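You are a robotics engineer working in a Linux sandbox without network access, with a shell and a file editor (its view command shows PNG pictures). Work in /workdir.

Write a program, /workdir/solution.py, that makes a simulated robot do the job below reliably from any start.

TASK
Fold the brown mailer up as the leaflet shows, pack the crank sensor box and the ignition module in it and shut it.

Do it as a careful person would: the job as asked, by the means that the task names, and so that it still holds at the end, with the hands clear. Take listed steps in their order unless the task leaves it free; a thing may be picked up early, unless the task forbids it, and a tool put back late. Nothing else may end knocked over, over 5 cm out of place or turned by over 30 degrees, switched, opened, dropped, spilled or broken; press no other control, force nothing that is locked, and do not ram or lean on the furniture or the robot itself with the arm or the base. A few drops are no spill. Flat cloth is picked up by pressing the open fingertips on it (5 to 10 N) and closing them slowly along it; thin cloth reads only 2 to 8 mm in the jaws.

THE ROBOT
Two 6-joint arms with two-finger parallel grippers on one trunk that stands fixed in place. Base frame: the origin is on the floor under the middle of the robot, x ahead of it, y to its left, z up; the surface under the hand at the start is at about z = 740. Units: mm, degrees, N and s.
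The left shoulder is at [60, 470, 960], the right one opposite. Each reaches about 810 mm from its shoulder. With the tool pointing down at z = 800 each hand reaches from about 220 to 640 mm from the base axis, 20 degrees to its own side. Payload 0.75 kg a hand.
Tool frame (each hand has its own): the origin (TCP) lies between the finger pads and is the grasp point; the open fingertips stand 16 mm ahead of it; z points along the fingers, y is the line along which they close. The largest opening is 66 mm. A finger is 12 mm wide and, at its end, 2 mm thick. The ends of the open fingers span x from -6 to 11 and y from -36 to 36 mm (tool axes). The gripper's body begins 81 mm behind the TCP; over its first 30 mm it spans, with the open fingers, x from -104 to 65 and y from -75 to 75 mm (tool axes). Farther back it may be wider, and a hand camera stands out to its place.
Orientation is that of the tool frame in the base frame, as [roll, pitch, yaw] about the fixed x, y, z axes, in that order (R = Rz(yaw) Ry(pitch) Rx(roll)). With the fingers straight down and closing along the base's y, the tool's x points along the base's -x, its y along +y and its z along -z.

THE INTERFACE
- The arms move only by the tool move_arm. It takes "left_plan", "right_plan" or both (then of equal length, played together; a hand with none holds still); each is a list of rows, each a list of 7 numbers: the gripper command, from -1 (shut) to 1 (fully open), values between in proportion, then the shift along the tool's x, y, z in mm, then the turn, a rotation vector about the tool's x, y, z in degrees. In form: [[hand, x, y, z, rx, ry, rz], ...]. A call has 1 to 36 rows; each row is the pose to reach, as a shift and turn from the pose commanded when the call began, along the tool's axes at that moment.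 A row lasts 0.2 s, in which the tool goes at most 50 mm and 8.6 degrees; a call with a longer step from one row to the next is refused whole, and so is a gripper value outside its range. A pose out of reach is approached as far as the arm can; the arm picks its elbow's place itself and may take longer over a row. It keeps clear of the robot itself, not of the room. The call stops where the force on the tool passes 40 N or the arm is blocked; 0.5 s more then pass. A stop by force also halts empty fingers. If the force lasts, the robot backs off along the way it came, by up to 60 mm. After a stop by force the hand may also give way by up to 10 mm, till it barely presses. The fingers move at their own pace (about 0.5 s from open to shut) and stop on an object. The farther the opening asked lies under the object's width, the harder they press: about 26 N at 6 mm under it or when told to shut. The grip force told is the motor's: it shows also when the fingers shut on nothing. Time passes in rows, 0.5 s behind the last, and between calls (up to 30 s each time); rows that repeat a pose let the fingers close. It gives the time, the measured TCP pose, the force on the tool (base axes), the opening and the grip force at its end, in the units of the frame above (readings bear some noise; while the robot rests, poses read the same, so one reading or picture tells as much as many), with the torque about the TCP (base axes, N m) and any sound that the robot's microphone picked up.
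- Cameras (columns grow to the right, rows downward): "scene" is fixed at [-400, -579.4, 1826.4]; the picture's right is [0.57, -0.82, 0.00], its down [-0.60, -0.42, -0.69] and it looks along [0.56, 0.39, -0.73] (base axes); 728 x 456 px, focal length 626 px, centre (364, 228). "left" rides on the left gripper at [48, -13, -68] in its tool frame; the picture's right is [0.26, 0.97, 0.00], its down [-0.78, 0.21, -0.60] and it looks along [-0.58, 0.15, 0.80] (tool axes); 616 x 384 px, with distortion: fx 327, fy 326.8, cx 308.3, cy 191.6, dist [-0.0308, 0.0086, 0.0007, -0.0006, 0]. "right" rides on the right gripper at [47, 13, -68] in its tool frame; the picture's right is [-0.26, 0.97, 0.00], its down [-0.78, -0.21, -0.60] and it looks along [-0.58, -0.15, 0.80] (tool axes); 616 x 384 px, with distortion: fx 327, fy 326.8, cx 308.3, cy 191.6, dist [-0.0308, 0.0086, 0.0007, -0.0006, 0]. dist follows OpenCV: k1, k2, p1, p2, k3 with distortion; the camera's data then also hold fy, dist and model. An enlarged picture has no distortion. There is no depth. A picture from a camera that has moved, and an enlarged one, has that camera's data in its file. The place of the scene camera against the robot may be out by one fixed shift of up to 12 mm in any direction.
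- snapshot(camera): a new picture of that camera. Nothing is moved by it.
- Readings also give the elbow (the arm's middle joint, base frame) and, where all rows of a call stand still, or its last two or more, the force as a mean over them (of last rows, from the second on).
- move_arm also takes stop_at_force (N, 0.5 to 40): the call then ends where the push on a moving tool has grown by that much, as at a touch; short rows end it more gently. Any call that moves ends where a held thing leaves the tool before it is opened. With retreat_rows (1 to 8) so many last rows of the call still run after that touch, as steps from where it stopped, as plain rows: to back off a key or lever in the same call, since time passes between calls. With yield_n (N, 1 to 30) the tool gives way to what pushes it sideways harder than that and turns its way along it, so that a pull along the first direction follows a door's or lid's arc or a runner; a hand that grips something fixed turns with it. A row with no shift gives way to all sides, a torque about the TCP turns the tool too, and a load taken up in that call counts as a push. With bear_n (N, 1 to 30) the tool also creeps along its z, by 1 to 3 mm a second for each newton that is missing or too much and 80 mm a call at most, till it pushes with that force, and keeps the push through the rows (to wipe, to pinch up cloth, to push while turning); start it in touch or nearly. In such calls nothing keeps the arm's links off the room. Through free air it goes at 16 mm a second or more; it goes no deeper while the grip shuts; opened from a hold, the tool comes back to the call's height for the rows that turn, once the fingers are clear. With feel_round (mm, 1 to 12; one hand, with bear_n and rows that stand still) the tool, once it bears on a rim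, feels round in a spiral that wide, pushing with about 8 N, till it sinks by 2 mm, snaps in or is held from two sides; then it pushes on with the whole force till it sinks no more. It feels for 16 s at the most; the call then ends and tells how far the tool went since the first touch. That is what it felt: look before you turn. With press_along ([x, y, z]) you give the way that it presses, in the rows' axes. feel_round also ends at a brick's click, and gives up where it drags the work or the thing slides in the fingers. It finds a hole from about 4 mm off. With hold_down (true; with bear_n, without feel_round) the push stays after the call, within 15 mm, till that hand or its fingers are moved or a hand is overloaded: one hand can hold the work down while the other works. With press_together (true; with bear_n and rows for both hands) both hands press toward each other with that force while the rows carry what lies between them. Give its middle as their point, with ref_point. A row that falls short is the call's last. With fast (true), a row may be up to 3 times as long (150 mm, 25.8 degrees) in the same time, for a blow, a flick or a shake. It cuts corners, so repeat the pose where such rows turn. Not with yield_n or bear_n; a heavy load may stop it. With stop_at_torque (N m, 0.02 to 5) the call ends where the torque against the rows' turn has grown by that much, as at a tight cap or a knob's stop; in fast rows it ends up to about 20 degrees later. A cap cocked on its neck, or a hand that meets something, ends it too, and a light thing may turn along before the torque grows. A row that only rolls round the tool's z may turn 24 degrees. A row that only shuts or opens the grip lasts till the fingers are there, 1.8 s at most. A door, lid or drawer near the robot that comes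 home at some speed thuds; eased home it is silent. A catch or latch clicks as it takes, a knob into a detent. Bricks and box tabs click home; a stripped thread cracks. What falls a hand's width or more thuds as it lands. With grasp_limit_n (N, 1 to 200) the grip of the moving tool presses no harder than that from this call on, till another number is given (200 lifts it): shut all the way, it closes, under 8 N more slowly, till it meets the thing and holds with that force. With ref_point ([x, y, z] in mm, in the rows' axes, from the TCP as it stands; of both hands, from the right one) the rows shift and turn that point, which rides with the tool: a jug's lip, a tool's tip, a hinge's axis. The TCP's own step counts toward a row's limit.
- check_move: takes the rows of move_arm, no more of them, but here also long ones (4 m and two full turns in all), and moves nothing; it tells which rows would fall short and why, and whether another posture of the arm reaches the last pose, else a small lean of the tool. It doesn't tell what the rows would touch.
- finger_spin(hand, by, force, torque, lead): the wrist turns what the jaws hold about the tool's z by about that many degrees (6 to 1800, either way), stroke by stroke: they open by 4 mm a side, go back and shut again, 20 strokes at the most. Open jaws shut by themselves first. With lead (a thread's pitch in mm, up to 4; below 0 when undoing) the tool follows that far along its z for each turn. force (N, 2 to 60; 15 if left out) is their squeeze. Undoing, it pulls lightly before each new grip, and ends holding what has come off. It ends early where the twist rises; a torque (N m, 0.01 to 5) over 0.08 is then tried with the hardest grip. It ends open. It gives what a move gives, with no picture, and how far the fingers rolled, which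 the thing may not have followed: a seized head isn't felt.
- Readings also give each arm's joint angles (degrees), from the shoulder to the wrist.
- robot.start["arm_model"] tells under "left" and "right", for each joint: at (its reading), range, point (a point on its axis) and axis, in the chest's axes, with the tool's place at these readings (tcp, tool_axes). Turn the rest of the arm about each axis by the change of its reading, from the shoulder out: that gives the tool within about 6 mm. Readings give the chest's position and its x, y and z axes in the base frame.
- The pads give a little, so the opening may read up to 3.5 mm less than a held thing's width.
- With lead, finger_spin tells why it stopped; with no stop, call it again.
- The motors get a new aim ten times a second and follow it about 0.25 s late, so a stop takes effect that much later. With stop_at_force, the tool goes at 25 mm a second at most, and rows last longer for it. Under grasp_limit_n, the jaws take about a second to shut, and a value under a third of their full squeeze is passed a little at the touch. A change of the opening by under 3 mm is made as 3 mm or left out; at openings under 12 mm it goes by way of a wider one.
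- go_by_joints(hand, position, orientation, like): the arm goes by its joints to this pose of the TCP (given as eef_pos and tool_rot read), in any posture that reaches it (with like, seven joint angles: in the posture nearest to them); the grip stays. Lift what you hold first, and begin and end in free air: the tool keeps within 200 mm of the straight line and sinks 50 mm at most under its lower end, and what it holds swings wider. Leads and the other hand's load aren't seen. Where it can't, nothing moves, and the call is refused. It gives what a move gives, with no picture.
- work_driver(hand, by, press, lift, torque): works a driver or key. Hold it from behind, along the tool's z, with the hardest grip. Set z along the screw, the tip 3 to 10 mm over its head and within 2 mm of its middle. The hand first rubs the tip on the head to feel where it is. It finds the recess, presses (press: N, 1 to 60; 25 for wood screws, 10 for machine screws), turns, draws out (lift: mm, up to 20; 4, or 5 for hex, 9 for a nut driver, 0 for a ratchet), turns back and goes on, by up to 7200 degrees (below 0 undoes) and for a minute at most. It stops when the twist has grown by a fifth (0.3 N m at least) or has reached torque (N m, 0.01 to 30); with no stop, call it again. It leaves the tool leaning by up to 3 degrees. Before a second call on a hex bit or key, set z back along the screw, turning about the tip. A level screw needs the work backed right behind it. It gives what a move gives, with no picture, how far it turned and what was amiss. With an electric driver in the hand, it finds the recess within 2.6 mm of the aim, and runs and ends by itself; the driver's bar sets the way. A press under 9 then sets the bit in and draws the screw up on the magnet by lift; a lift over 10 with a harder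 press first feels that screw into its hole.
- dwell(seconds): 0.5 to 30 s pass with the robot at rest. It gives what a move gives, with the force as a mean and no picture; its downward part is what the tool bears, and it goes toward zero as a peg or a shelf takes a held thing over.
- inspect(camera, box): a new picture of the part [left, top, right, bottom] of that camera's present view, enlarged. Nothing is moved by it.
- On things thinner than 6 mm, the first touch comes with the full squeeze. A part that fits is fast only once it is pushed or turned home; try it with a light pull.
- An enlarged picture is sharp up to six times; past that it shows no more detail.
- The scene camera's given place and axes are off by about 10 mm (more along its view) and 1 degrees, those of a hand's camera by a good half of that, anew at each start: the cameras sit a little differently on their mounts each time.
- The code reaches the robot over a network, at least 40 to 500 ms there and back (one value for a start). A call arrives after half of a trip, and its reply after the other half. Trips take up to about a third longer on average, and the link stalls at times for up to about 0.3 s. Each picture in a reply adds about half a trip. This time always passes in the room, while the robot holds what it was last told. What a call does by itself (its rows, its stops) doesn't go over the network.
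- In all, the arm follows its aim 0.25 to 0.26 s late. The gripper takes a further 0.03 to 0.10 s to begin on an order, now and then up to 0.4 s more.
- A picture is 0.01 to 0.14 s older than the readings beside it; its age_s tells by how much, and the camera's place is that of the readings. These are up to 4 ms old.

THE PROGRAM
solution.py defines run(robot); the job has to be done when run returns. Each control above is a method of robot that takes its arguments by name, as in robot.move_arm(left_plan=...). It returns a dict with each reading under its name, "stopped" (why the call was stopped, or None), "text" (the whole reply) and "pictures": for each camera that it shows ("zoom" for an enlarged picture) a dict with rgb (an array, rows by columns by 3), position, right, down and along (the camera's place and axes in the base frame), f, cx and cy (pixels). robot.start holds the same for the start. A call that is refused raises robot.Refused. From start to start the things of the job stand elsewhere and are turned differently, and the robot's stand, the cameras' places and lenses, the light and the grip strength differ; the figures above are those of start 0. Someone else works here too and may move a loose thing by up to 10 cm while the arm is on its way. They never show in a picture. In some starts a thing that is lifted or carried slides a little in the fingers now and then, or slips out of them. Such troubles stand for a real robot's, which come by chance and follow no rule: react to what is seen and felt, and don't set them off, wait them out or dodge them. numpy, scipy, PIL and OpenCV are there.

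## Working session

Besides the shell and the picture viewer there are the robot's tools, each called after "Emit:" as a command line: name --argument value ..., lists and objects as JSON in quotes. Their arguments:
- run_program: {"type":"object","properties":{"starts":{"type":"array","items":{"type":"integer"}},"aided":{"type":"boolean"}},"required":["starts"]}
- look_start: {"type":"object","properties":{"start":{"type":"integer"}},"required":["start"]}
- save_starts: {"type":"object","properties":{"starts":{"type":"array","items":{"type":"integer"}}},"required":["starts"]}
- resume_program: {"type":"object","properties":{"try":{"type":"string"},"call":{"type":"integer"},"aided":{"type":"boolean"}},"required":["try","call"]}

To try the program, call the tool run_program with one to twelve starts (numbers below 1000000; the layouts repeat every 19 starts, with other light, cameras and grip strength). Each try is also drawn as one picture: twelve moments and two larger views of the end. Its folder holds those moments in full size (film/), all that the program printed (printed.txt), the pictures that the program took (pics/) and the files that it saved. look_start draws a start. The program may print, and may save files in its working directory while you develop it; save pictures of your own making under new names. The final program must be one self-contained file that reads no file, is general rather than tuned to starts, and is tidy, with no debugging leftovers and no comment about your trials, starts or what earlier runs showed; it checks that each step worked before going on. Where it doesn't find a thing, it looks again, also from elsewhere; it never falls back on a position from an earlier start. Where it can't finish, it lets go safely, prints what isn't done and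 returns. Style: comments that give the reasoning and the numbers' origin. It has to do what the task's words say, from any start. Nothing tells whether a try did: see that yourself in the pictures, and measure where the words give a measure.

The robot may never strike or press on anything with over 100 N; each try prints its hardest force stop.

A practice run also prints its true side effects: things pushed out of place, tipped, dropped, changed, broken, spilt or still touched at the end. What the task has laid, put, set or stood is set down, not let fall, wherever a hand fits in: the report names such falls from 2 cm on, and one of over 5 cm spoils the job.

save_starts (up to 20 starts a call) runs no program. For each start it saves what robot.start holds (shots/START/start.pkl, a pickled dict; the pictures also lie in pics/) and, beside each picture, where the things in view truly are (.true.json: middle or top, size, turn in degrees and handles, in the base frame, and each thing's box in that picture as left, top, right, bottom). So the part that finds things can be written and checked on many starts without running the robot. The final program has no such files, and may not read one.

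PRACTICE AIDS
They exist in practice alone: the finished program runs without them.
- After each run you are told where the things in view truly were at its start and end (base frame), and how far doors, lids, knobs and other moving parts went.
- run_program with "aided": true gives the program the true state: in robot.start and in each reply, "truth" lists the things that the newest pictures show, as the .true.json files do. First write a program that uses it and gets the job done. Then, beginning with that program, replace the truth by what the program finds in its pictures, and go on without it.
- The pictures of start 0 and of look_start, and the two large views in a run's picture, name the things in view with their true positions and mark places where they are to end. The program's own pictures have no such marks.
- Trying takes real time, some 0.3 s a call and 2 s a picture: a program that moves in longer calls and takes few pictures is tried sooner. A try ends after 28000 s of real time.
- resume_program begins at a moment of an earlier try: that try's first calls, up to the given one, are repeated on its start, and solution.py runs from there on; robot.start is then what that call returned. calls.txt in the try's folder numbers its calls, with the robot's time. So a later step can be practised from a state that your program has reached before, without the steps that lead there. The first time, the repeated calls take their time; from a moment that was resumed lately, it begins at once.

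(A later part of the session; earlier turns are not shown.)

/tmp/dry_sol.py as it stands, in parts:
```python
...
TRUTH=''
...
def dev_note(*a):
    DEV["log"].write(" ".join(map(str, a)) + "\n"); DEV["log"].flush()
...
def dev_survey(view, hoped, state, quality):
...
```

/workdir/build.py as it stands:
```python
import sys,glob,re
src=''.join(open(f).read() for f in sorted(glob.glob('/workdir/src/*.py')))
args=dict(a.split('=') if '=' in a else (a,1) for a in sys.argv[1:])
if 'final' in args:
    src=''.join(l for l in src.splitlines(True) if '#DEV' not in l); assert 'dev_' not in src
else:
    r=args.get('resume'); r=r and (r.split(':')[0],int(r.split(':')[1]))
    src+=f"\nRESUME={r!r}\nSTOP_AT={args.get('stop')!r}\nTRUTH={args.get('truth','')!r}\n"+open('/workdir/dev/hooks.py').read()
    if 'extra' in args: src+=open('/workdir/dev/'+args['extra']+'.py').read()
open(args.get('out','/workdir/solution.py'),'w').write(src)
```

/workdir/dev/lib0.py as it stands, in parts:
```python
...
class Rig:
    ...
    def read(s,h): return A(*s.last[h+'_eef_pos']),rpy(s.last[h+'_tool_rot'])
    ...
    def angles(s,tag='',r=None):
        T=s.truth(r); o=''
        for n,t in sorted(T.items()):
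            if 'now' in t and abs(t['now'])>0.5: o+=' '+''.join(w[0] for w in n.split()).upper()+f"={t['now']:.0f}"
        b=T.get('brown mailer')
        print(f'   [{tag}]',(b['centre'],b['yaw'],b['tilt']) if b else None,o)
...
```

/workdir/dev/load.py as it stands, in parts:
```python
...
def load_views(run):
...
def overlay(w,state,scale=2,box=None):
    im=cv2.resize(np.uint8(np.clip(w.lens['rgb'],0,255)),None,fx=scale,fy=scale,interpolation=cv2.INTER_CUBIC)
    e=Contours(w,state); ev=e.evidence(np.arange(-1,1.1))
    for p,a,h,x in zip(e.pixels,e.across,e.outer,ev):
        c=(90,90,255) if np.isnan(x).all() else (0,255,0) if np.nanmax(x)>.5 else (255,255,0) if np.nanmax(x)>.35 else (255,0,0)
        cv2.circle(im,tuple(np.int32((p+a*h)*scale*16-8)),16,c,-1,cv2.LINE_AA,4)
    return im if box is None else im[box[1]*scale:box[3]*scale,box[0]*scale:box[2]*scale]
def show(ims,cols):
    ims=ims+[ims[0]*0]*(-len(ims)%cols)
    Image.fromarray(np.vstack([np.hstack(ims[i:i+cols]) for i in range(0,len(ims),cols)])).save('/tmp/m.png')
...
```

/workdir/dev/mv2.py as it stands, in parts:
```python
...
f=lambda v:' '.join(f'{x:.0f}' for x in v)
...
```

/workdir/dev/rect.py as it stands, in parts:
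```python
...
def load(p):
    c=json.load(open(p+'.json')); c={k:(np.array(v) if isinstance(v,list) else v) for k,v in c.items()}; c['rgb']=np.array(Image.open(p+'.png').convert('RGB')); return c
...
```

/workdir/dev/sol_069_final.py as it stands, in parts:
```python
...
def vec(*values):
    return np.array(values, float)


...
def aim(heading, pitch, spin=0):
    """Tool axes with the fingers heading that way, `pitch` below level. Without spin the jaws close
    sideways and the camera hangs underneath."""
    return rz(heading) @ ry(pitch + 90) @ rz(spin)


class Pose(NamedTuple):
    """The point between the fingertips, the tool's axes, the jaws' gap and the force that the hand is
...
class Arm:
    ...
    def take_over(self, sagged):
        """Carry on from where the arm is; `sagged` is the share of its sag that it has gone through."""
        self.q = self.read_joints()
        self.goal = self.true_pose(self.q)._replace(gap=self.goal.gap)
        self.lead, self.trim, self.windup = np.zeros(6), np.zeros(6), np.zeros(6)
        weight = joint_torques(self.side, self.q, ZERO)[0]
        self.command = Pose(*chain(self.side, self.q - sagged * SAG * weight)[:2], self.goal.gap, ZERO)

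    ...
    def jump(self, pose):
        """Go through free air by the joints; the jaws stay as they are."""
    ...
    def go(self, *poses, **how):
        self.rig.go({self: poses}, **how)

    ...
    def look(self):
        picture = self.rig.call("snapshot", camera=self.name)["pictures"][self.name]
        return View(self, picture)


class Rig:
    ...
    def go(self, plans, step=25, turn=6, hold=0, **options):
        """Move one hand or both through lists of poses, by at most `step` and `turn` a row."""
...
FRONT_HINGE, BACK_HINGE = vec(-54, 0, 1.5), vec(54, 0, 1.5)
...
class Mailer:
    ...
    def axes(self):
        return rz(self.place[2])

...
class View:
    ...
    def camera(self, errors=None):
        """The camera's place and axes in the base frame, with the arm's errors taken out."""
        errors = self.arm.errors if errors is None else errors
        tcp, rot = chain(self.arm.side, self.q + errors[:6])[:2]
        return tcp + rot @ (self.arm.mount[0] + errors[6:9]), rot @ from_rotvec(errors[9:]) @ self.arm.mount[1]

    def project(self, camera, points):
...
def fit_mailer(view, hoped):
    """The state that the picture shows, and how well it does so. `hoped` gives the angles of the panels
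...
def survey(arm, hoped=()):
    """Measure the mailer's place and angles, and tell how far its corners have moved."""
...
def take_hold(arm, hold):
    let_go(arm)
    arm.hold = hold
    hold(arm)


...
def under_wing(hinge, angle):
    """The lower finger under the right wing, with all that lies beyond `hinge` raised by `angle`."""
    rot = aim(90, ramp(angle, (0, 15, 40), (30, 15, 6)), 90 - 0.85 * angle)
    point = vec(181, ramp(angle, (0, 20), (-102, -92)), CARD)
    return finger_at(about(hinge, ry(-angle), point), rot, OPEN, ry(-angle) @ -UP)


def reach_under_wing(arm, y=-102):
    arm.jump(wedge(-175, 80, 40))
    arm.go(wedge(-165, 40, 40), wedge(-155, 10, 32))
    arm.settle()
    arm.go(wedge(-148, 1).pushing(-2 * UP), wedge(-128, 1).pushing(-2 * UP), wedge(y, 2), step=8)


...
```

```bash
cd /workdir && cat runs/070_start199/log.txt | cut -c1-170 | tail -22; ls runs/069_start199 runs/069_start199/film; python3 - <<'EOF'
import cv2,numpy as np
d='runs/069_start199/pics/'
ims=[cv2.putText(cv2.imread(d+f'{n}_right.png'),str(n),(10,30),0,1,(0,255,0),2) for n in (176,198,219,231,249,254,268,280,292)]
cv2.imwrite('/tmp/m.png',cv2.resize(np.vstack([np.hstack(ims[i:i+3]) for i in (0,3,6)]),None,fx=0.85,fy=0.85,interpolation=cv2.INTER_AREA))
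EOF
```

```text
  [81] crank [ 461. -355.  237.] 0.58 err [-3.8  1.4 -1.1] z749
  [83] crank [ 456. -350.  238.] 0.60 err [-8.8  6.4 -0.1] z749
  [85] crank [ 462.5 -358.5  236. ] 0.57 err [-2.3 -2.1 -2.1] z749
  [87] crank [ 463.5 -355.   238. ] 0.68 err [-1.3  1.4 -0.1] z749
  [90] crank [ 464.5 -357.5  238. ] 0.81 err [-0.3 -1.1 -0.1] z749
  [95] crank [ 465.5 -356.5  237. ] 0.63 err [ 0.7 -0.1 -1.1] z749
  [109] crank [ 533.  -363.5  164. ] 0.67 err [-0.9  0.8 -0.1] z749
  [112] q0.29    
slide (112, 154s)
  [126] q0.29 moved [ 11.9 -14.   -1.3]   
slide AGAIN (126, 175s)
  [140] q0.30 moved [ 6.4 -5.9  0. ]   
lift the wing (140, 195s)
  [149] q0.30    
  [168] q0.28    RLW=7(13)
crease the front wall (168, 239s)
  [176] q0.23    
  [191] q0.30 moved [-2.4 -1.3 -1.8]   FW=25 RLW=7(14)
raise the back wall (191, 283s)
  [199] q0.29    
  [211] q0.29    BW=58 RLW=12(15)
END calls 214 t 332.5 cpu 17 FW=26 BW=58 RLW=12
runs/069_start199:
calls.txt
film
film.png
pics
printed.txt
solution.py

runs/069_start199/film:
00_0s.png
01_22s.png
02_43s.png
03_67s.png
04_89s.png
05_113s.png
06_145s.png
07_180s.png
08_225s.png
09_280s.png
10_353s.png
11_417s.png
```

View /tmp/m.png

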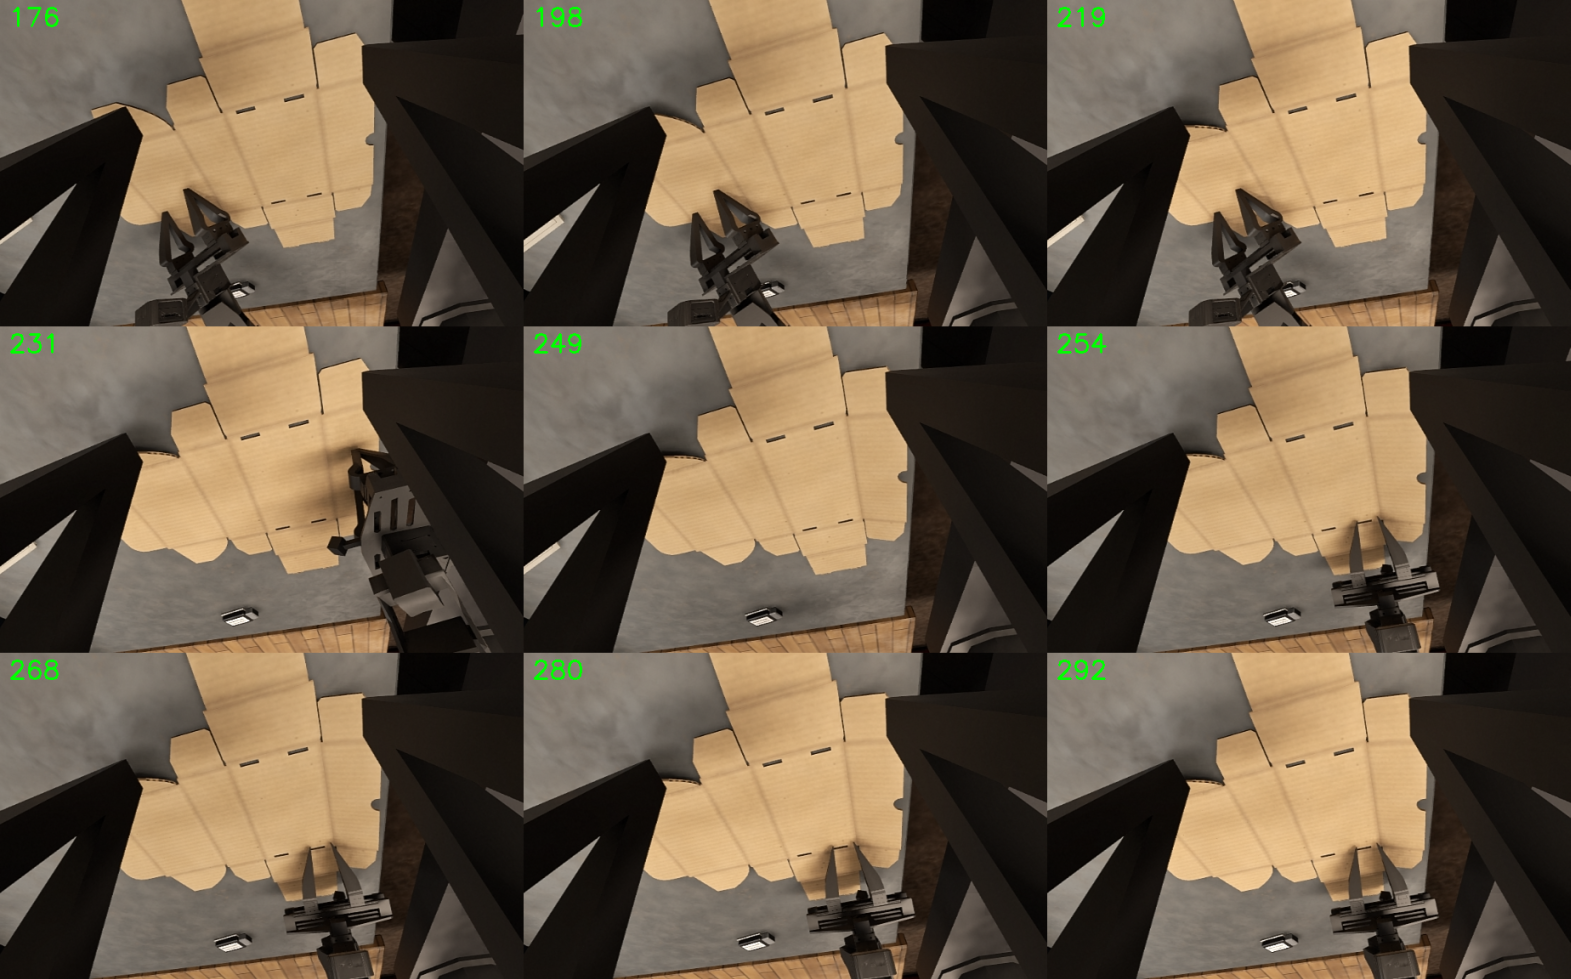

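```bash
cd /workdir && cat > dev/x_199.py <<'EOF'


def crease_walls(rig):
    right, wing = rig.right, ("wing", -1)
    for arm in rig.arms.values():
        arm.take_over(1.0)
    rig.mailer.place = vec(347, 2, 2)
    rig.mailer.angles[wing] = 25
    survey(right, {wing: 30})
    take_hold(rig.left, hold_floor_edge)
    survey(right)
    reach_under_wing(right)
    for angle in (2, 5, 10, 15, 20, 25, 30, 40, 50, 60):
        right.go(under_wing(BACK_HINGE, angle), step=15)
        right.look()
STAGES = tuple((crease_walls if s.__name__ == "crease_walls" else s, n) for s, n in STAGES)
EOF
python3 build.py resume=070_start199:191 stop=fold_walls extra=x_199
```

```text
(no output)
```

Emit:
resume_program --try "069_start199" --call 211 --aided true

```text
start 199: the program ran to its end; ended at 355 s after 35 calls; force stops 0; side effects: none; picture: runs/071_start199/film.png
truly, at the start (base frame, mm): brown mailer middle [369.0, -103.0, 741.0], turned -95.0 degrees; crank sensor box middle [471.0, -358.0, 749.0], turned -122.0 degrees; brown mailer inside top [373.0, -103.0, 743.0], turned -95.0 degrees; ignition module middle [452.0, 157.0, 748.0], turned 115.0 degrees; brown mailer left wall top middle [384.0, 56.0, 741.0], turned to 0.0 degrees (shut 90.0, open 0.0); brown mailer left outer wall middle [381.0, 21.0, 741.0], turned to -0.0 degrees (shut 90.0, open 0.0); brown mailer left inner wall middle [387.0, 90.0, 741.0], turned to 0.0 degrees (shut 90.0, open 0.0); brown mailer left front ear middle [296.0, 18.0, 741.0], turned to -0.0 degrees (shut 90.0, open 0.0); brown mailer left back ear middle [463.0, 3.0, 741.0], turned to 0.0 degrees (shut 90.0, open 0.0); brown mailer front wall middle [284.0, -95.0, 741.0], turned to 0.0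 degrees (shut 90.0, open 0.0); brown mailer right inner wall middle [352.0, -296.0, 741.0], turned to 0.0 degrees (shut 90.0, open 0.0); brown mailer right back ear middle [443.0, -224.0, 741.0], turned to 0.0 degrees (shut 90.0, open 0.0); brown mailer right wall top middle [355.0, -262.0, 741.0], turned to 0.0 degrees (shut 90.0, open 0.0); brown mailer right lid wing middle [529.0, -223.0, 741.0], turned to 0.0 degrees (shut 90.0, open 0.0); brown mailer back wall middle [455.0, -111.0, 741.0], turned to -0.0 degrees (shut 90.0, open 0.0); brown mailer right outer wall middle [358.0, -228.0, 741.0], turned to -0.0 degrees (shut 90.0, open 0.0)
truly, at the end (base frame, mm): brown mailer middle [353.0, 2.0, 742.0], turned -89.0 degrees; crank sensor box middle [542.0, -365.0, 749.0], turned 164.0 degrees; brown mailer inside top [357.0, 2.0, 743.0], turned -89.0 degrees; ignition module middle [544.0, 364.0, 748.0], turned -164.0 degrees; brown mailer right back ear middle [440.0, -110.0, 742.0], turned to 0.0 degrees (shut 90.0, open 0.0); brown mailer right lid wing middle [525.0, -95.0, 755.0], turned to 35.9 degrees (shut 90.0, open 0.0); brown mailer right outer wall middle [356.0, -123.0, 742.0], turned to 0.3 degrees (shut 90.0, open 0.0); brown mailer right wall top middle [357.0, -158.0, 742.0], turned to -0.1 degrees (shut 90.0, open 0.0); brown mailer back wall middle [439.0, 4.0, 742.0], turned to 0.7 degrees (shut 90.0, open 0.0); brown mailer right inner wall middle [358.0, -192.0, 742.0], turned to 0.1 degrees (shut 90.0, open 0.0); brown mailer lid middle [522.0, 6.0, 742.0], turned to -0.4 degrees (shut 90.0, open 0.0); brown mailer right front ear middle [274.0, -114.0, 754.0], turned to 0.0 degrees (shut 90.0, open 0.0); brown mailer left inner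 wall middle [348.0, 196.0, 743.0], turned to 0.1 degrees (shut 90.0, open 0.0); brown mailer left wall top middle [349.0, 161.0, 742.0], turned to -0.1 degrees (shut 90.0, open 0.0); brown mailer tuck flap middle [603.0, 7.0, 742.0], turned to 0.5 degrees (shut 90.0, open 0.0); brown mailer left outer wall middle [350.0, 127.0, 742.0], turned to 0.4 degrees (shut 90.0, open 0.0)
truly, parts that move: brown mailer left wall top turns from 90 (shut) to 0 (open) degrees: 0 at the start, -0.2 to 0 on the way, -0.1 at the end; brown mailer left outer wall turns from 90 (shut) to 0 (open) degrees: -0 at the start, -0 to 0.7 on the way, 0.4 at the end; brown mailer left inner wall turns from 90 (shut) to 0 (open) degrees: 0 at the start, 0 to 0.2 on the way, 0.1 at the end; brown mailer left front ear turns from 90 (shut) to 0 (open) degrees: -0 at the start, -0 to -0 on the way, 0 at the end; brown mailer left back ear turns from 90 (shut) to 0 (open) degrees: 0 at the start, 0 to 0.1 on the way, 0.1 at the end; brown mailer front wall turns from 90 (shut) to 0 (open) degrees: 0 at the start, 0 to 56.4 on the way, 21.8 at the end; brown mailer right inner wall turns from 90 (shut) to 0 (open) degrees: 0 at the start, 0 to 0.4 on the way, 0.1 at the end; brown mailer right back ear turns from 90 (shut) to 0 (open) degrees: 0 at the start, 0 to 0 on the way, 0 at the end
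The mailer is folded, packed and shut.
```

```bash
cd /workdir && cat runs/071_start199/log.txt | cut -c1-170; python3 dev/mv2.py 071_start199 200 230 r "right lid wing,back wall,lid"; ls runs/071_start199/pics | grep png | tr '\n' ' '; python3 - <<'EOF'
import cv2,numpy as np,glob
fs=sorted(glob.glob('runs/071_start199/pics/*_right.png'))[-10:-4]
ims=[cv2.putText(cv2.imread(f),f[-13:-10],(10,30),0,1,(0,255,0),2) for f in fs]
cv2.imwrite('/tmp/m.png',cv2.resize(np.vstack([np.hstack(ims[i:i+3]) for i in (0,3)]),None,fx=0.8,fy=0.8,interpolation=cv2.INTER_AREA))
EOF
```

```text
  [193] q0.31    FW=22? RLW=21(35)
  [198] q0.30    RLW=24?
END calls 226 t 354.5 cpu 2 FW=22 RLW=24
200 move t330 | r aim 181 -137 38 off 0 -0 1 F -4 -2 1 w66 || rlw=35 bw=-0 l=1 bw@61 -2 2  
201 move t331 | r aim 181 -137 38 off 1 0 1 F -4 -0 1 w66 || rlw=35 bw=-0 l=1 bw@61 -2 2  
202 move t332 | r aim 181 -137 38 off 0 0 -0 F -0 1 1 w66 || rlw=35 bw=-0 l=1 bw@61 -2 2  
203 move t334 | r aim 181 -85 31 off 2 -1 0 F -4 -2 2 w66 || rlw=35 bw=-0 l=1 bw@61 -2 2  
204 move t335 | r aim 180 -85 37 off -1 1 -4 F 4 2 -3 w66 || rlw=35 bw=-0 l=1 bw@61 -2 2  
206 move t336 | r aim 178 -85 44 off -0 1 -4 F 4 1 -3 w66 || rlw=35 bw=-0 l=1 bw@61 -2 2  
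208 move t338 | r aim 174 -86 56 off -1 -1 -6 F 5 1 -3 w66 || rlw=36 bw=3 l=1 bw@61 -2 2  
210 move t339 | r aim 169 -86 67 off 0 -2 -7 F 5 1 -4 w66 || rlw=42 bw=6 l=3 bw@61 -2 2  
212 move t340 | r aim 163 -85 77 off 1 -4 -8 F 4 1 -6 w66 || rlw=46 bw=9 l=5 bw@61 -2 2  
214 move t342 | r aim 156 -86 87 off 2 -3 -8 F 4 1 -4 w66 || rlw=48 bw=13 l=7 bw@61 -2 2  
216 move t343 | r aim 149 -87 96 off 3 -3 -8 F 5 1 -6 w66 || rlw=56 bw=14 l=8 bw@61 -2 2  
218 move t344 | r aim 132 -89 112 off 4 -5 -5 F 4 -0 -3 w66 || rlw=74 bw=11 l=8 bw@61 -2 1  
220 move t346 | r aim 112 -89 124 off 1 -0 -2 F 3 0 -3 w66 || rlw=36 bw=1 l=-0 bw@61 -2 2  
222 move t347 | r aim 90 -90 133 off 2 -2 -2 F 4 1 -2 w66 || rlw=36 bw=1 bw@61 -2 2  
224 move t349 | r aim 90 -90 133 off 1 -2 -2 F 2 1 -2 w66 || rlw=36 bw=1 bw@61 -2 1  
225 move t352 | r aim 90 -90 133 off 1 -2 -2 F 4 1 -2 w66 || rlw=36 bw=1 bw@61 -2 1  
226 go_b t354 | r aim 90 -90 133 off 1 -2 -2 F 2 2 -2 w66 || rlw=36 bw=1 l=-0 bw@61 -2 1  
250_right.png 252_right.png 257_right.png 265_right.png 267_right.png 269_right.png 271_right.png 273_right.png 275_right.png 277_right.png 279_right.png 281_right.png 283_right.png 
```

View /tmp/m.png

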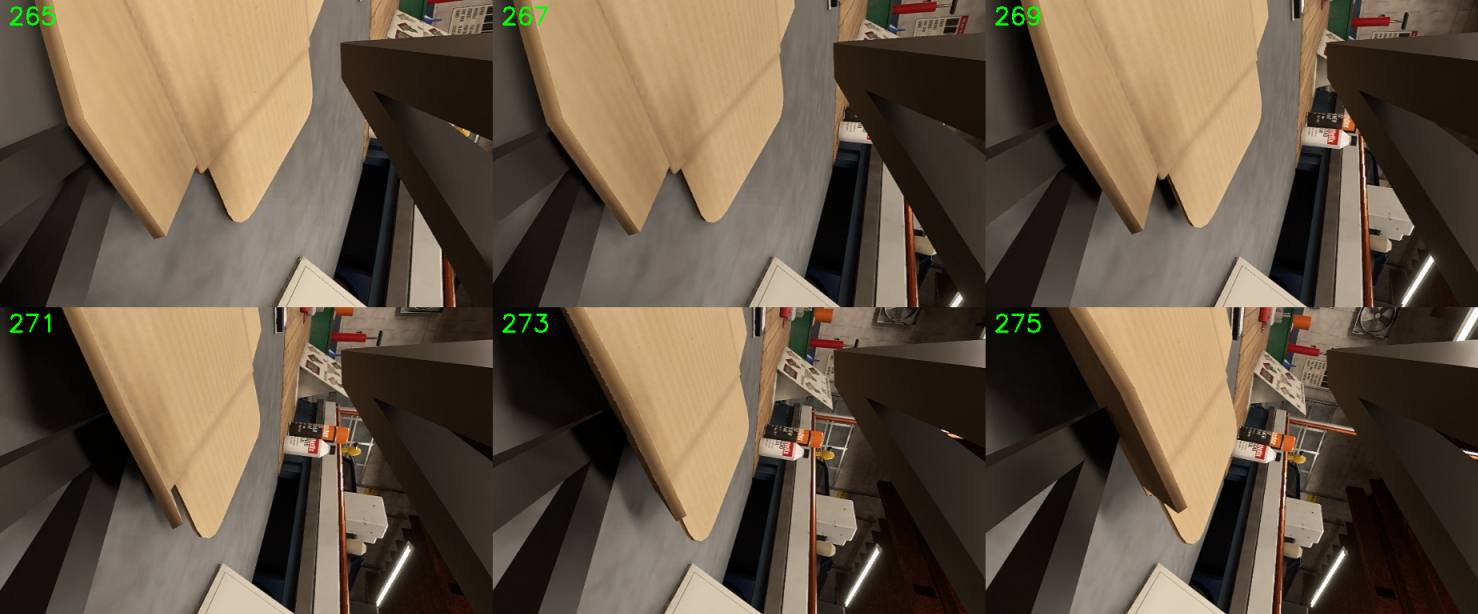

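```bash
cd /workdir && cat dev/t_all.py | head -50; cat dev/load.py; for d in runs/06[0-5]_*; do echo -n "${d#runs/}: "; awk '/^lift the wing/{f=1} /^slide/{if(f)exit} f' $d/log.txt 2>/dev/null | grep -o "AGAIN\|RLW=[-0-9()?]*" | tr '\n' ' '; echo; done | grep RLW
```

```text
"""refit all surveys and item looks of some runs offline; print the bad ones and statistics"""
exec(open('/workdir/dev/load.py').read())
import multiprocessing as mp, re as _re
def dev_item(*a): pass
args=dict(a.split('=') for a in sys.argv[1:] if '=' in a)
if 'patch' in args: exec(open(args['patch']).read())
def one(run):
    out=[]
    for v in load_views(run):
        k=v.get('kind')
        if k!=args.get('kind','survey') or not _re.search(args.get('tag',''),v['tag']): continue
        w=v['make'](); rig=w.arm.rig
        if k=='survey':
            s,q=fit_mailer(w,v['loose']); t,known=true_of(v,rig); has=true_state(v['truth'])[0] is not None
            out.append((run,v['n'],v['tag'],v['side'],q,s,t,set(known),has,v['fit'],v['loose']))
        else:
            item=[i for i in ITEMS if i.name==v['item']][0]; p,q=find_item(w,item,v['centre'],v['reach'],v['base']); t=true_state(v['truth'])[2].get(item.name)
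            e=p-gauged(rig,vec(*t['centre'][:2],t['yaw'])) if t else p*np.nan; e[2]=wrap(e[2],180)
            out.append((run,v['n'],item.name[:5],v['reach'],v['side']==item.side,q,e))
    return out
runs=sorted(os.path.basename(d) for a in sys.argv[1:] if '=' not in a for d in glob.glob('/workdir/runs/'+a))
cv2.setNumThreads(1)
with mp.Pool(2) as P: R=sum(P.map(one,runs),[])
pickle.dump(R,open('/tmp/R.pkl','wb'))
if args.get('kind','survey')=='survey':
    print(len(R),'q',np.percentile([r[4] for r in R],[0,2,10,50,90]).round(2).tolist())
    for side in SIDES:
        E=np.array([(r[5]-r[6])[:3] for r in R if r[8] and r[3]==side]); print('place',side,E.mean(0),E.std(0),np.abs(E).max(0))
    print(' '.join(f"{SHORT[n]}:{np.mean(e):.0f}±{np.std(e):.1f}/{np.abs(e).max():.0f}" for i,n in enumerate(NAMES) if n in SHORT for e in [[r[5][3+i]-r[6][3+i] for r in R if n in r[7] and abs(r[6][3+i])>1]] if e))
    for r in R:
        bad=[n for i,n in enumerate(NAMES) if n in r[10] and n in r[7] and abs(r[5][3+i]-r[6][3+i])>float(args.get('th',5)) and n[0] not in('top','inner')]
        if r[4]<.13 or bad or r[8] and norm((r[5]-r[6])[:3]*(1,1,2))>4.5: print(*r[:4],f'{r[4]:.2f}',diff_text(r[5],r[6],r[7],4))
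else:
    for key in sorted({r[2:5] for r in R}):
        G=[r for r in R if r[2:5]==key]; ok=[r for r in G if norm(r[6][:2])<12]; E=np.array([r[6] for r in ok])
        print(*key,len(ok),'/',len(G),'q',np.percentile([r[5] for r in ok],[0,20,50]).round(2).tolist(),'false',[round(r[5],2) for r in G if not norm(r[6][:2])<12],E.mean(0),E.std(0),np.abs(E).max(0))
"""load the dev build and the views of a run"""
import sys,os,glob,pickle,subprocess,types
subprocess.run(['python3','/workdir/build.py','out=/tmp/dev_sol.py'])
os.makedirs('/tmp/dry',exist_ok=True); os.chdir('/tmp/dry')
exec(open('/tmp/dev_sol.py').read())
from PIL import Image
def dev_view(v): pass
CAST={}; NAMES=list(PANELS)
def load_views(run):
    d='/workdir/runs/'+run
    V=pickle.load(open(d+'/views.pkl','rb')); F=[f for f in sorted(glob.glob(d+'/pics/*.png'),key=lambda f:int(os.path.basename(f).split('_')[0])) if '/000_' not in f and 'zoom' not in f and 'scene' not in f]
    F=F[-len(V):]; out=[]
    for v,f in zip(V,F):
        def make(v=v,f=f):
            rig=types.SimpleNamespace(mailer=Mailer(),gauge=v['gauge'],arms={}); rig.mailer.place=v['place'].copy(); rig.mailer.angles=dict(v['angles']); rig.mailer.locked=v.get('locked',set())
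            for s in SIDES:
                a=Arm.__new__(Arm); a.rig=rig; a.side=s; a.errors=v['errors'][s]; a.name='left' if s>0 else 'right'; a.mount=v['mount']; a.cast=v.get('cast',CAST.get(s,np.ones(3)))
                a.read_joints=(lambda tool=None,s=s: v['q'] if tool else v['joints'][s]); rig.arms[s]=a
            rig.reply={a.name+'_gripper_width':v['gaps'][s] for s,a in rig.arms.items()}
            return View(rig.arms[v['side']],dict(v['lens'],rgb=np.array(Image.open(f).convert('RGB'))))
        out.append(dict(v,file=f,make=make))
    if 'cast' not in V[0]:
        for s in SIDES:
            w=[v for v in out if v['side']==s][0]['make'](); w.arm.look=lambda:w; balance_white(w.arm); CAST[s]=w.arm.cast
    return out
def true_of(v,rig):
    place,angles,T=true_state(v['truth']); place=gauged(rig,place)
    a={**v['angles'],**angles}
    return np.r_[v['place'] if place is None else place,[a[n] for n in NAMES]],angles
def overlay(w,state,scale=2,box=None):
    im=cv2.resize(np.uint8(np.clip(w.lens['rgb'],0,255)),None,fx=scale,fy=scale,interpolation=cv2.INTER_CUBIC)
    e=Contours(w,state); ev=e.evidence(np.arange(-1,1.1))
    for p,a,h,x in zip(e.pixels,e.across,e.outer,ev):
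        c=(90,90,255) if np.isnan(x).all() else (0,255,0) if np.nanmax(x)>.5 else (255,255,0) if np.nanmax(x)>.35 else (255,0,0)
        cv2.circle(im,tuple(np.int32((p+a*h)*scale*16-8)),16,c,-1,cv2.LINE_AA,4)
    return im if box is None else im[box[1]*scale:box[3]*scale,box[0]*scale:box[2]*scale]
def show(ims,cols):
    ims=ims+[ims[0]*0]*(-len(ims)%cols)
    Image.fromarray(np.vstack([np.hstack(ims[i:i+cols]) for i in range(0,len(ims),cols)])).save('/tmp/m.png')
def diff_text(s,t,known=None,th=1.5):
    return str((s[:3]-t[:3]).round(1))+' '+' '.join(f'{SHORT[n]}{t[3+i]:.0f}{s[3+i]-t[3+i]:+.0f}' for i,n in enumerate(NAMES) if n in SHORT and abs(s[3+i]-t[3+i])>th and (known is None or n in known))
060_start21: RLW=12(14) RLW=15 RLW=19(16) 
060_start24: RLW=13(15) RLW=15 RLW=17 
060_start26: RLW=12(14) RLW=14(16) RLW=19(16) 
060_start28: RLW=12(14) RLW=14(16) RLW=15 
060_start29: RLW=10(14) RLW=15 RLW=12(16) RLW=16 
060_start31: RLW=11(15) RLW=14(17) RLW=14(17) RLW=17 
060_start32: RLW=11(14) RLW=15 RLW=12(16) RLW=17 
060_start33: RLW=14 RLW=17 RLW=15 
060_start35: RLW=12 RLW=14 RLW=24(15) RLW=16(15) 
060_start38: RLW=14 RLW=17 RLW=20(16) RLW=16 
060_start39: RLW=13(14) RLW=15 RLW=14(16) RLW=17 
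062_start2: RLW=15 RLW=17 RLW=16 
062_start26: RLW=13(15) RLW=15(16) RLW=19(16) 
062_start29: RLW=13(15) RLW=12(17) RLW=16? RLW=16 
062_start33: RLW=13 RLW=15 RLW=16 
062_start41: RLW=12(14) RLW=12(16) RLW=13(16) RLW=17(16) 
062_start42: RLW=11(12) RLW=13 RLW=13 RLW=16 
062_start44: RLW=11(14) RLW=13(15) RLW=17 
062_start46: RLW=10(13) RLW=12(14) RLW=18(14) RLW=15 
062_start49: RLW=13(15) RLW=14(17) RLW=16 RLW=18(17) 
062_start53: RLW=13 RLW=16 RLW=12(16) RLW=17 
062_start55: RLW=12 RLW=14 RLW=13(15) RLW=16 
062_start56: RLW=13(16) RLW=16 RLW=16 RLW=19 
065_start57: RLW=15(17) RLW=17 RLW=21(18) RLW=19 
065_start58: RLW=11(12) RLW=11(14) RLW=14? RLW=24(14) RLW=16(14) 
065_start60: RLW=10(13) RLW=11(14) RLW=9(15) RLW=16 
065_start62: RLW=12(14) RLW=12(15) RLW=15 
065_start63: RLW=15(18) RLW=14(19) RLW=18? RLW=10(19) RLW=20 
065_start65: RLW=10(13) RLW=11(14) RLW=11(14) RLW=16 
065_start66: RLW=10(12) RLW=12(14) RLW=15 
065_start68: RLW=12(14) RLW=14(16) RLW=14(16) RLW=17 
065_start69: RLW=13(15) RLW=14(17) RLW=13(17) RLW=18 
065_start70: RLW=11(13) RLW=14 RLW=13(15) 
065_start72: RLW=14 RLW=16 RLW=14(16) RLW=17 
065_start73: RLW=10(13) RLW=12(14) RLW=16(14) 
```

```bash
cd /workdir && cat > dev/x_199.py <<'EOF'


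def crease_walls(rig):
    right, wing = rig.right, ("wing", -1)
    if TRUTH:
        for arm in rig.arms.values():
            arm.take_over(1.0)
        rig.mailer.place = vec(347, 2, 2)
    survey(right, {wing: 17})
    for x, y, z, heading, pitch in ((-10, 215, 210, 90, 84), (-10, 215, 210, 90, 72), (30, 215, 210, 90, 76), (70, 215, 210, 90, 84), (70, 215, 210, 90, 72), (110, 215, 210, 90, 76), (30, 215, 210, 75, 72), (30, 215, 160, 90, 66), (70, 215, 120, 75, 60)):
        right.jump(Pose(vec(x, -y, z), aim(heading, pitch)))
        rig.mailer.angles[wing] = 0
        rig.mailer.angles["front"] = 0
        view = right.look()
        hoped = {wing: 17, "front": 25}
        state, quality = fit_mailer(view, hoped)
        dev_note(x, y, z, heading, pitch)
        dev_survey(view, hoped, state, quality)
STAGES = tuple((crease_walls if s.__name__ == "crease_walls" else s, n) for s, n in STAGES)
EOF
python3 build.py resume=070_start199:191 stop=fold_walls extra=x_199 truth=1
```

```text
(no output)
```

Emit:
resume_program --try "069_start199" --call 211 --aided true

```text
start 199: the program ran to its end; ended at 339 s after 20 calls; force stops 0; side effects: none; picture: runs/072_start199/film.png
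truly, at the start (base frame, mm): brown mailer middle [369.0, -103.0, 741.0], turned -95.0 degrees; crank sensor box middle [471.0, -358.0, 749.0], turned -122.0 degrees; brown mailer inside top [373.0, -103.0, 743.0], turned -95.0 degrees; ignition module middle [452.0, 157.0, 748.0], turned 115.0 degrees; brown mailer left wall top middle [384.0, 56.0, 741.0], turned to 0.0 degrees (shut 90.0, open 0.0); brown mailer left outer wall middle [381.0, 21.0, 741.0], turned to -0.0 degrees (shut 90.0, open 0.0); brown mailer left inner wall middle [387.0, 90.0, 741.0], turned to 0.0 degrees (shut 90.0, open 0.0); brown mailer left front ear middle [296.0, 18.0, 741.0], turned to -0.0 degrees (shut 90.0, open 0.0); brown mailer left back ear middle [463.0, 3.0, 741.0], turned to 0.0 degrees (shut 90.0, open 0.0); brown mailer front wall middle [284.0, -95.0, 741.0], turned to 0.0 degrees (shut 90.0, open 0.0); brown mailer right inner wall middle [352.0, -296.0, 741.0], turned to 0.0 degrees (shut 90.0, open 0.0); brown mailer right back ear middle [443.0, -224.0, 741.0], turned to 0.0 degrees (shut 90.0, open 0.0); brown mailer right wall top middle [355.0, -262.0, 741.0], turned to 0.0 degrees (shut 90.0, open 0.0); brown mailer right lid wing middle [529.0, -223.0, 741.0], turned to 0.0 degrees (shut 90.0, open 0.0); brown mailer back wall middle [455.0, -111.0, 741.0], turned to -0.0 degrees (shut 90.0, open 0.0); brown mailer right outer wall middle [358.0, -228.0, 741.0], turned to -0.0 degrees (shut 90.0, open 0.0)
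truly, at the end (base frame, mm): brown mailer middle [353.0, 2.0, 742.0], turned -89.0 degrees; crank sensor box middle [542.0, -365.0, 749.0], turned 164.0 degrees; brown mailer inside top [357.0, 2.0, 743.0], turned -89.0 degrees; ignition module middle [544.0, 364.0, 748.0], turned -164.0 degrees; brown mailer right inner wall middle [357.0, -193.0, 743.0], turned to 0.1 degrees (shut 90.0, open 0.0); brown mailer right wall top middle [356.0, -158.0, 742.0], turned to -0.1 degrees (shut 90.0, open 0.0); brown mailer right back ear middle [439.0, -110.0, 742.0], turned to 0.0 degrees (shut 90.0, open 0.0); brown mailer right outer wall middle [356.0, -123.0, 742.0], turned to 0.7 degrees (shut 90.0, open 0.0); brown mailer right lid wing middle [525.0, -96.0, 755.0], turned to 35.4 degrees (shut 90.0, open 0.0); brown mailer left inner wall middle [349.0, 196.0, 743.0], turned to 0.1 degrees (shut 90.0, open 0.0); brown mailer right front ear middle [273.0, -114.0, 753.0], turned to 0.0 degrees (shut 90.0, open 0.0); brown mailer left wall top middle [349.0, 161.0, 742.0], turned to -0.1 degrees (shut 90.0, open 0.0); brown mailer left outer wall middle [350.0, 127.0, 742.0], turned to 0.6 degrees (shut 90.0, open 0.0); brown mailer left front ear middle [268.0, 113.0, 753.0], turned to 0.0 degrees (shut 90.0, open 0.0); brown mailer left back ear middle [435.0, 117.0, 742.0], turned to 0.1 degrees (shut 90.0, open 0.0); brown mailer back wall middle [439.0, 3.0, 741.0], turned to 0.0 degrees (shut 90.0, open 0.0)
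truly, parts that move: brown mailer left wall top turns from 90 (shut) to 0 (open) degrees: 0 at the start, -0.1 to 0 on the way, -0.1 at the end; brown mailer left outer wall turns from 90 (shut) to 0 (open) degrees: -0 at the start, -0 to 0.6 on the way, 0.6 at the end; brown mailer left inner wall turns from 90 (shut) to 0 (open) degrees: 0 at the start, 0 to 0.1 on the way, 0.1 at the end; brown mailer left front ear turns from 90 (shut) to 0 (open) degrees: -0 at the start, -0 to -0 on the way, 0 at the end; brown mailer left back ear turns from 90 (shut) to 0 (open) degrees: 0 at the start, 0 to 0.1 on the way, 0.1 at the end; brown mailer front wall turns from 90 (shut) to 0 (open) degrees: 0 at the start, 0 to 0 on the way, 0 at the end; brown mailer right inner wall turns from 90 (shut) to 0 (open) degrees: 0 at the start, 0 to 0.1 on the way, 0.1 at the end; brown mailer right back ear turns from 90 (shut) to 0 (open) degrees: 0 at the start, 0 to 0 on the way, 0 at the end
The mailer is folded, packed and shut.
```

```bash
cd /workdir && cat runs/072_start199/log.txt; python3 build.py resume=070_start199:168 stop=fold_walls extra=x_199
```

```text
  [193] q0.31    FW=22? RLW=23(35)
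-10 215 210 90 84
  [195] q0.31    FW=22? RLW=21(35)
-10 215 210 90 72
  [197] q0.29    FW=23? RLW=34
30 215 210 90 76
  [199] q0.29    FW=23? RLW=34(35)
70 215 210 90 84
  [201] q0.30    FW=22? RLW=34
70 215 210 90 72
  [203] q0.28    FW=24? RLW=27(35)
110 215 210 90 76
  [205] q0.31    FW=27? RLW=29(35)
30 215 210 75 72
  [207] q0.30    FW=23? RLW=34(35)
30 215 160 90 66
  [209] q0.28    FW=23? RLW=34
70 215 120 75 60
  [211] q0.28    RLW=34
END calls 211 t 338.5 cpu 9 
```

Emit:
resume_program --try "070_start199" --call 168 --aided true

```text
start 199: the program ran to its end; ended at 270 s after 23 calls; force stops 0; side effects: none; picture: runs/073_start199/film.png
truly, at the start (base frame, mm): brown mailer middle [369.0, -103.0, 741.0], turned -95.0 degrees; crank sensor box middle [471.0, -358.0, 749.0], turned -122.0 degrees; brown mailer inside top [373.0, -103.0, 743.0], turned -95.0 degrees; ignition module middle [452.0, 157.0, 748.0], turned 115.0 degrees; brown mailer left wall top middle [384.0, 56.0, 741.0], turned to 0.0 degrees (shut 90.0, open 0.0); brown mailer left outer wall middle [381.0, 21.0, 741.0], turned to -0.0 degrees (shut 90.0, open 0.0); brown mailer left inner wall middle [387.0, 90.0, 741.0], turned to 0.0 degrees (shut 90.0, open 0.0); brown mailer left front ear middle [296.0, 18.0, 741.0], turned to -0.0 degrees (shut 90.0, open 0.0); brown mailer left back ear middle [463.0, 3.0, 741.0], turned to 0.0 degrees (shut 90.0, open 0.0); brown mailer front wall middle [284.0, -95.0, 741.0], turned to 0.0 degrees (shut 90.0, open 0.0); brown mailer right inner wall middle [352.0, -296.0, 741.0], turned to 0.0 degrees (shut 90.0, open 0.0); brown mailer right back ear middle [443.0, -224.0, 741.0], turned to 0.0 degrees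 (shut 90.0, open 0.0); brown mailer right wall top middle [355.0, -262.0, 741.0], turned to 0.0 degrees (shut 90.0, open 0.0); brown mailer right lid wing middle [529.0, -223.0, 741.0], turned to 0.0 degrees (shut 90.0, open 0.0); brown mailer back wall middle [455.0, -111.0, 741.0], turned to -0.0 degrees (shut 90.0, open 0.0); brown mailer right outer wall middle [358.0, -228.0, 741.0], turned to -0.0 degrees (shut 90.0, open 0.0)
truly, at the end (base frame, mm): brown mailer middle [359.0, -7.0, 742.0], turned -90.0 degrees; crank sensor box middle [540.0, -366.0, 749.0], turned 164.0 degrees; brown mailer inside top [363.0, -7.0, 743.0], turned -90.0 degrees; ignition module middle [546.0, 363.0, 748.0], turned -165.0 degrees; brown mailer right inner wall middle [360.0, -201.0, 742.0], turned to 0.2 degrees (shut 90.0, open 0.0); brown mailer right wall top middle [360.0, -167.0, 742.0], turned to -0.2 degrees (shut 90.0, open 0.0); brown mailer right back ear middle [444.0, -121.0, 742.0], turned to 0.0 degrees (shut 90.0, open 0.0); brown mailer right outer wall middle [360.0, -132.0, 742.0], turned to 0.0 degrees (shut 90.0, open 0.0); brown mailer right lid wing middle [529.0, -111.0, 747.0], turned to 12.7 degrees (shut 90.0, open 0.0); brown mailer left inner wall middle [359.0, 187.0, 742.0], turned to 0.1 degrees (shut 90.0, open 0.0); brown mailer left wall top middle [359.0, 153.0, 742.0], turned to -0.1 degrees (shut 90.0, open 0.0); brown mailer right front ear middle [275.0, -121.0, 742.0], turned to 0.0 degrees (shut 90.0, open 0.0); brown mailer left outer wall middle [359.0, 118.0, 742.0], turned to 0.0 degrees (shut 90.0, open 0.0); brown mailer left front ear middle [275.0, 106.0, 742.0], turned to 0.0 degrees (shut 90.0, open 0.0); brown mailer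 back wall middle [445.0, -7.0, 742.0], turned to -0.0 degrees (shut 90.0, open 0.0); brown mailer left back ear middle [443.0, 107.0, 742.0], turned to 0.1 degrees (shut 90.0, open 0.0)
truly, parts that move: brown mailer left wall top turns from 90 (shut) to 0 (open) degrees: 0 at the start, -0.2 to 0 on the way, -0.1 at the end; brown mailer left outer wall turns from 90 (shut) to 0 (open) degrees: -0 at the start, -0 to -0 on the way, 0 at the end; brown mailer left inner wall turns from 90 (shut) to 0 (open) degrees: 0 at the start, 0 to 0.2 on the way, 0.1 at the end; brown mailer left front ear turns from 90 (shut) to 0 (open) degrees: -0 at the start, -0 to -0 on the way, 0 at the end; brown mailer left back ear turns from 90 (shut) to 0 (open) degrees: 0 at the start, 0 to 0.1 on the way, 0.1 at the end; brown mailer front wall turns from 90 (shut) to 0 (open) degrees: 0 at the start, 0 to 0.1 on the way, 0.1 at the end; brown mailer right inner wall turns from 90 (shut) to 0 (open) degrees: 0 at the start, 0 to 0.3 on the way, 0.2 at the end; brown mailer right back ear turns from 90 (shut) to 0 (open) degrees: 0 at the start, 0 to 0 on the way, 0 at the end
The mailer is folded, packed and shut.
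```

```bash
cd /workdir && cat runs/073_start199/log.txt; cat > /tmp/t.py <<'EOF'
exec(open('/workdir/dev/load.py').read())
ims=[]
for run in ('072_start199','073_start199'):
    V=load_views(run)
    for v in [V[i] for i in (1,2,3,5,8,9)]:
        w=v['make'](); s=v['fit']
        c=w.project(w.camera(),w.arm.rig.mailer.origin+w.arm.rig.mailer.axes@vec(170,-105,10)).astype(int)
        c=np.clip(c,(65,50),(550,330))
        ims.append(overlay(w,s,3,(c[0]-65,c[1]-50,c[0]+65,c[1]+50)))
show(ims,3)
EOF
python3 /tmp/t.py
```

```text
  [170] q0.27    RLW=7(13)
-10 215 210 90 84
  [172] q0.27    RLW=6(13)
-10 215 210 90 72
  [174] q0.26    RLW=11
30 215 210 90 76
  [176] q0.23    RLW=11(13)
70 215 210 90 84
  [178] q0.25    RLW=12
70 215 210 90 72
  [180] q0.26    RLW=10(13)
110 215 210 90 76
  [182] q0.27    RLW=9(13)
30 215 210 75 72
  [184] q0.25    RLW=11(13)
30 215 160 90 66
  [186] q0.26    RLW=9(13)
70 215 120 75 60
  [188] q0.24    RLW=9(13)
END calls 191 t 269.7 cpu 10 
```

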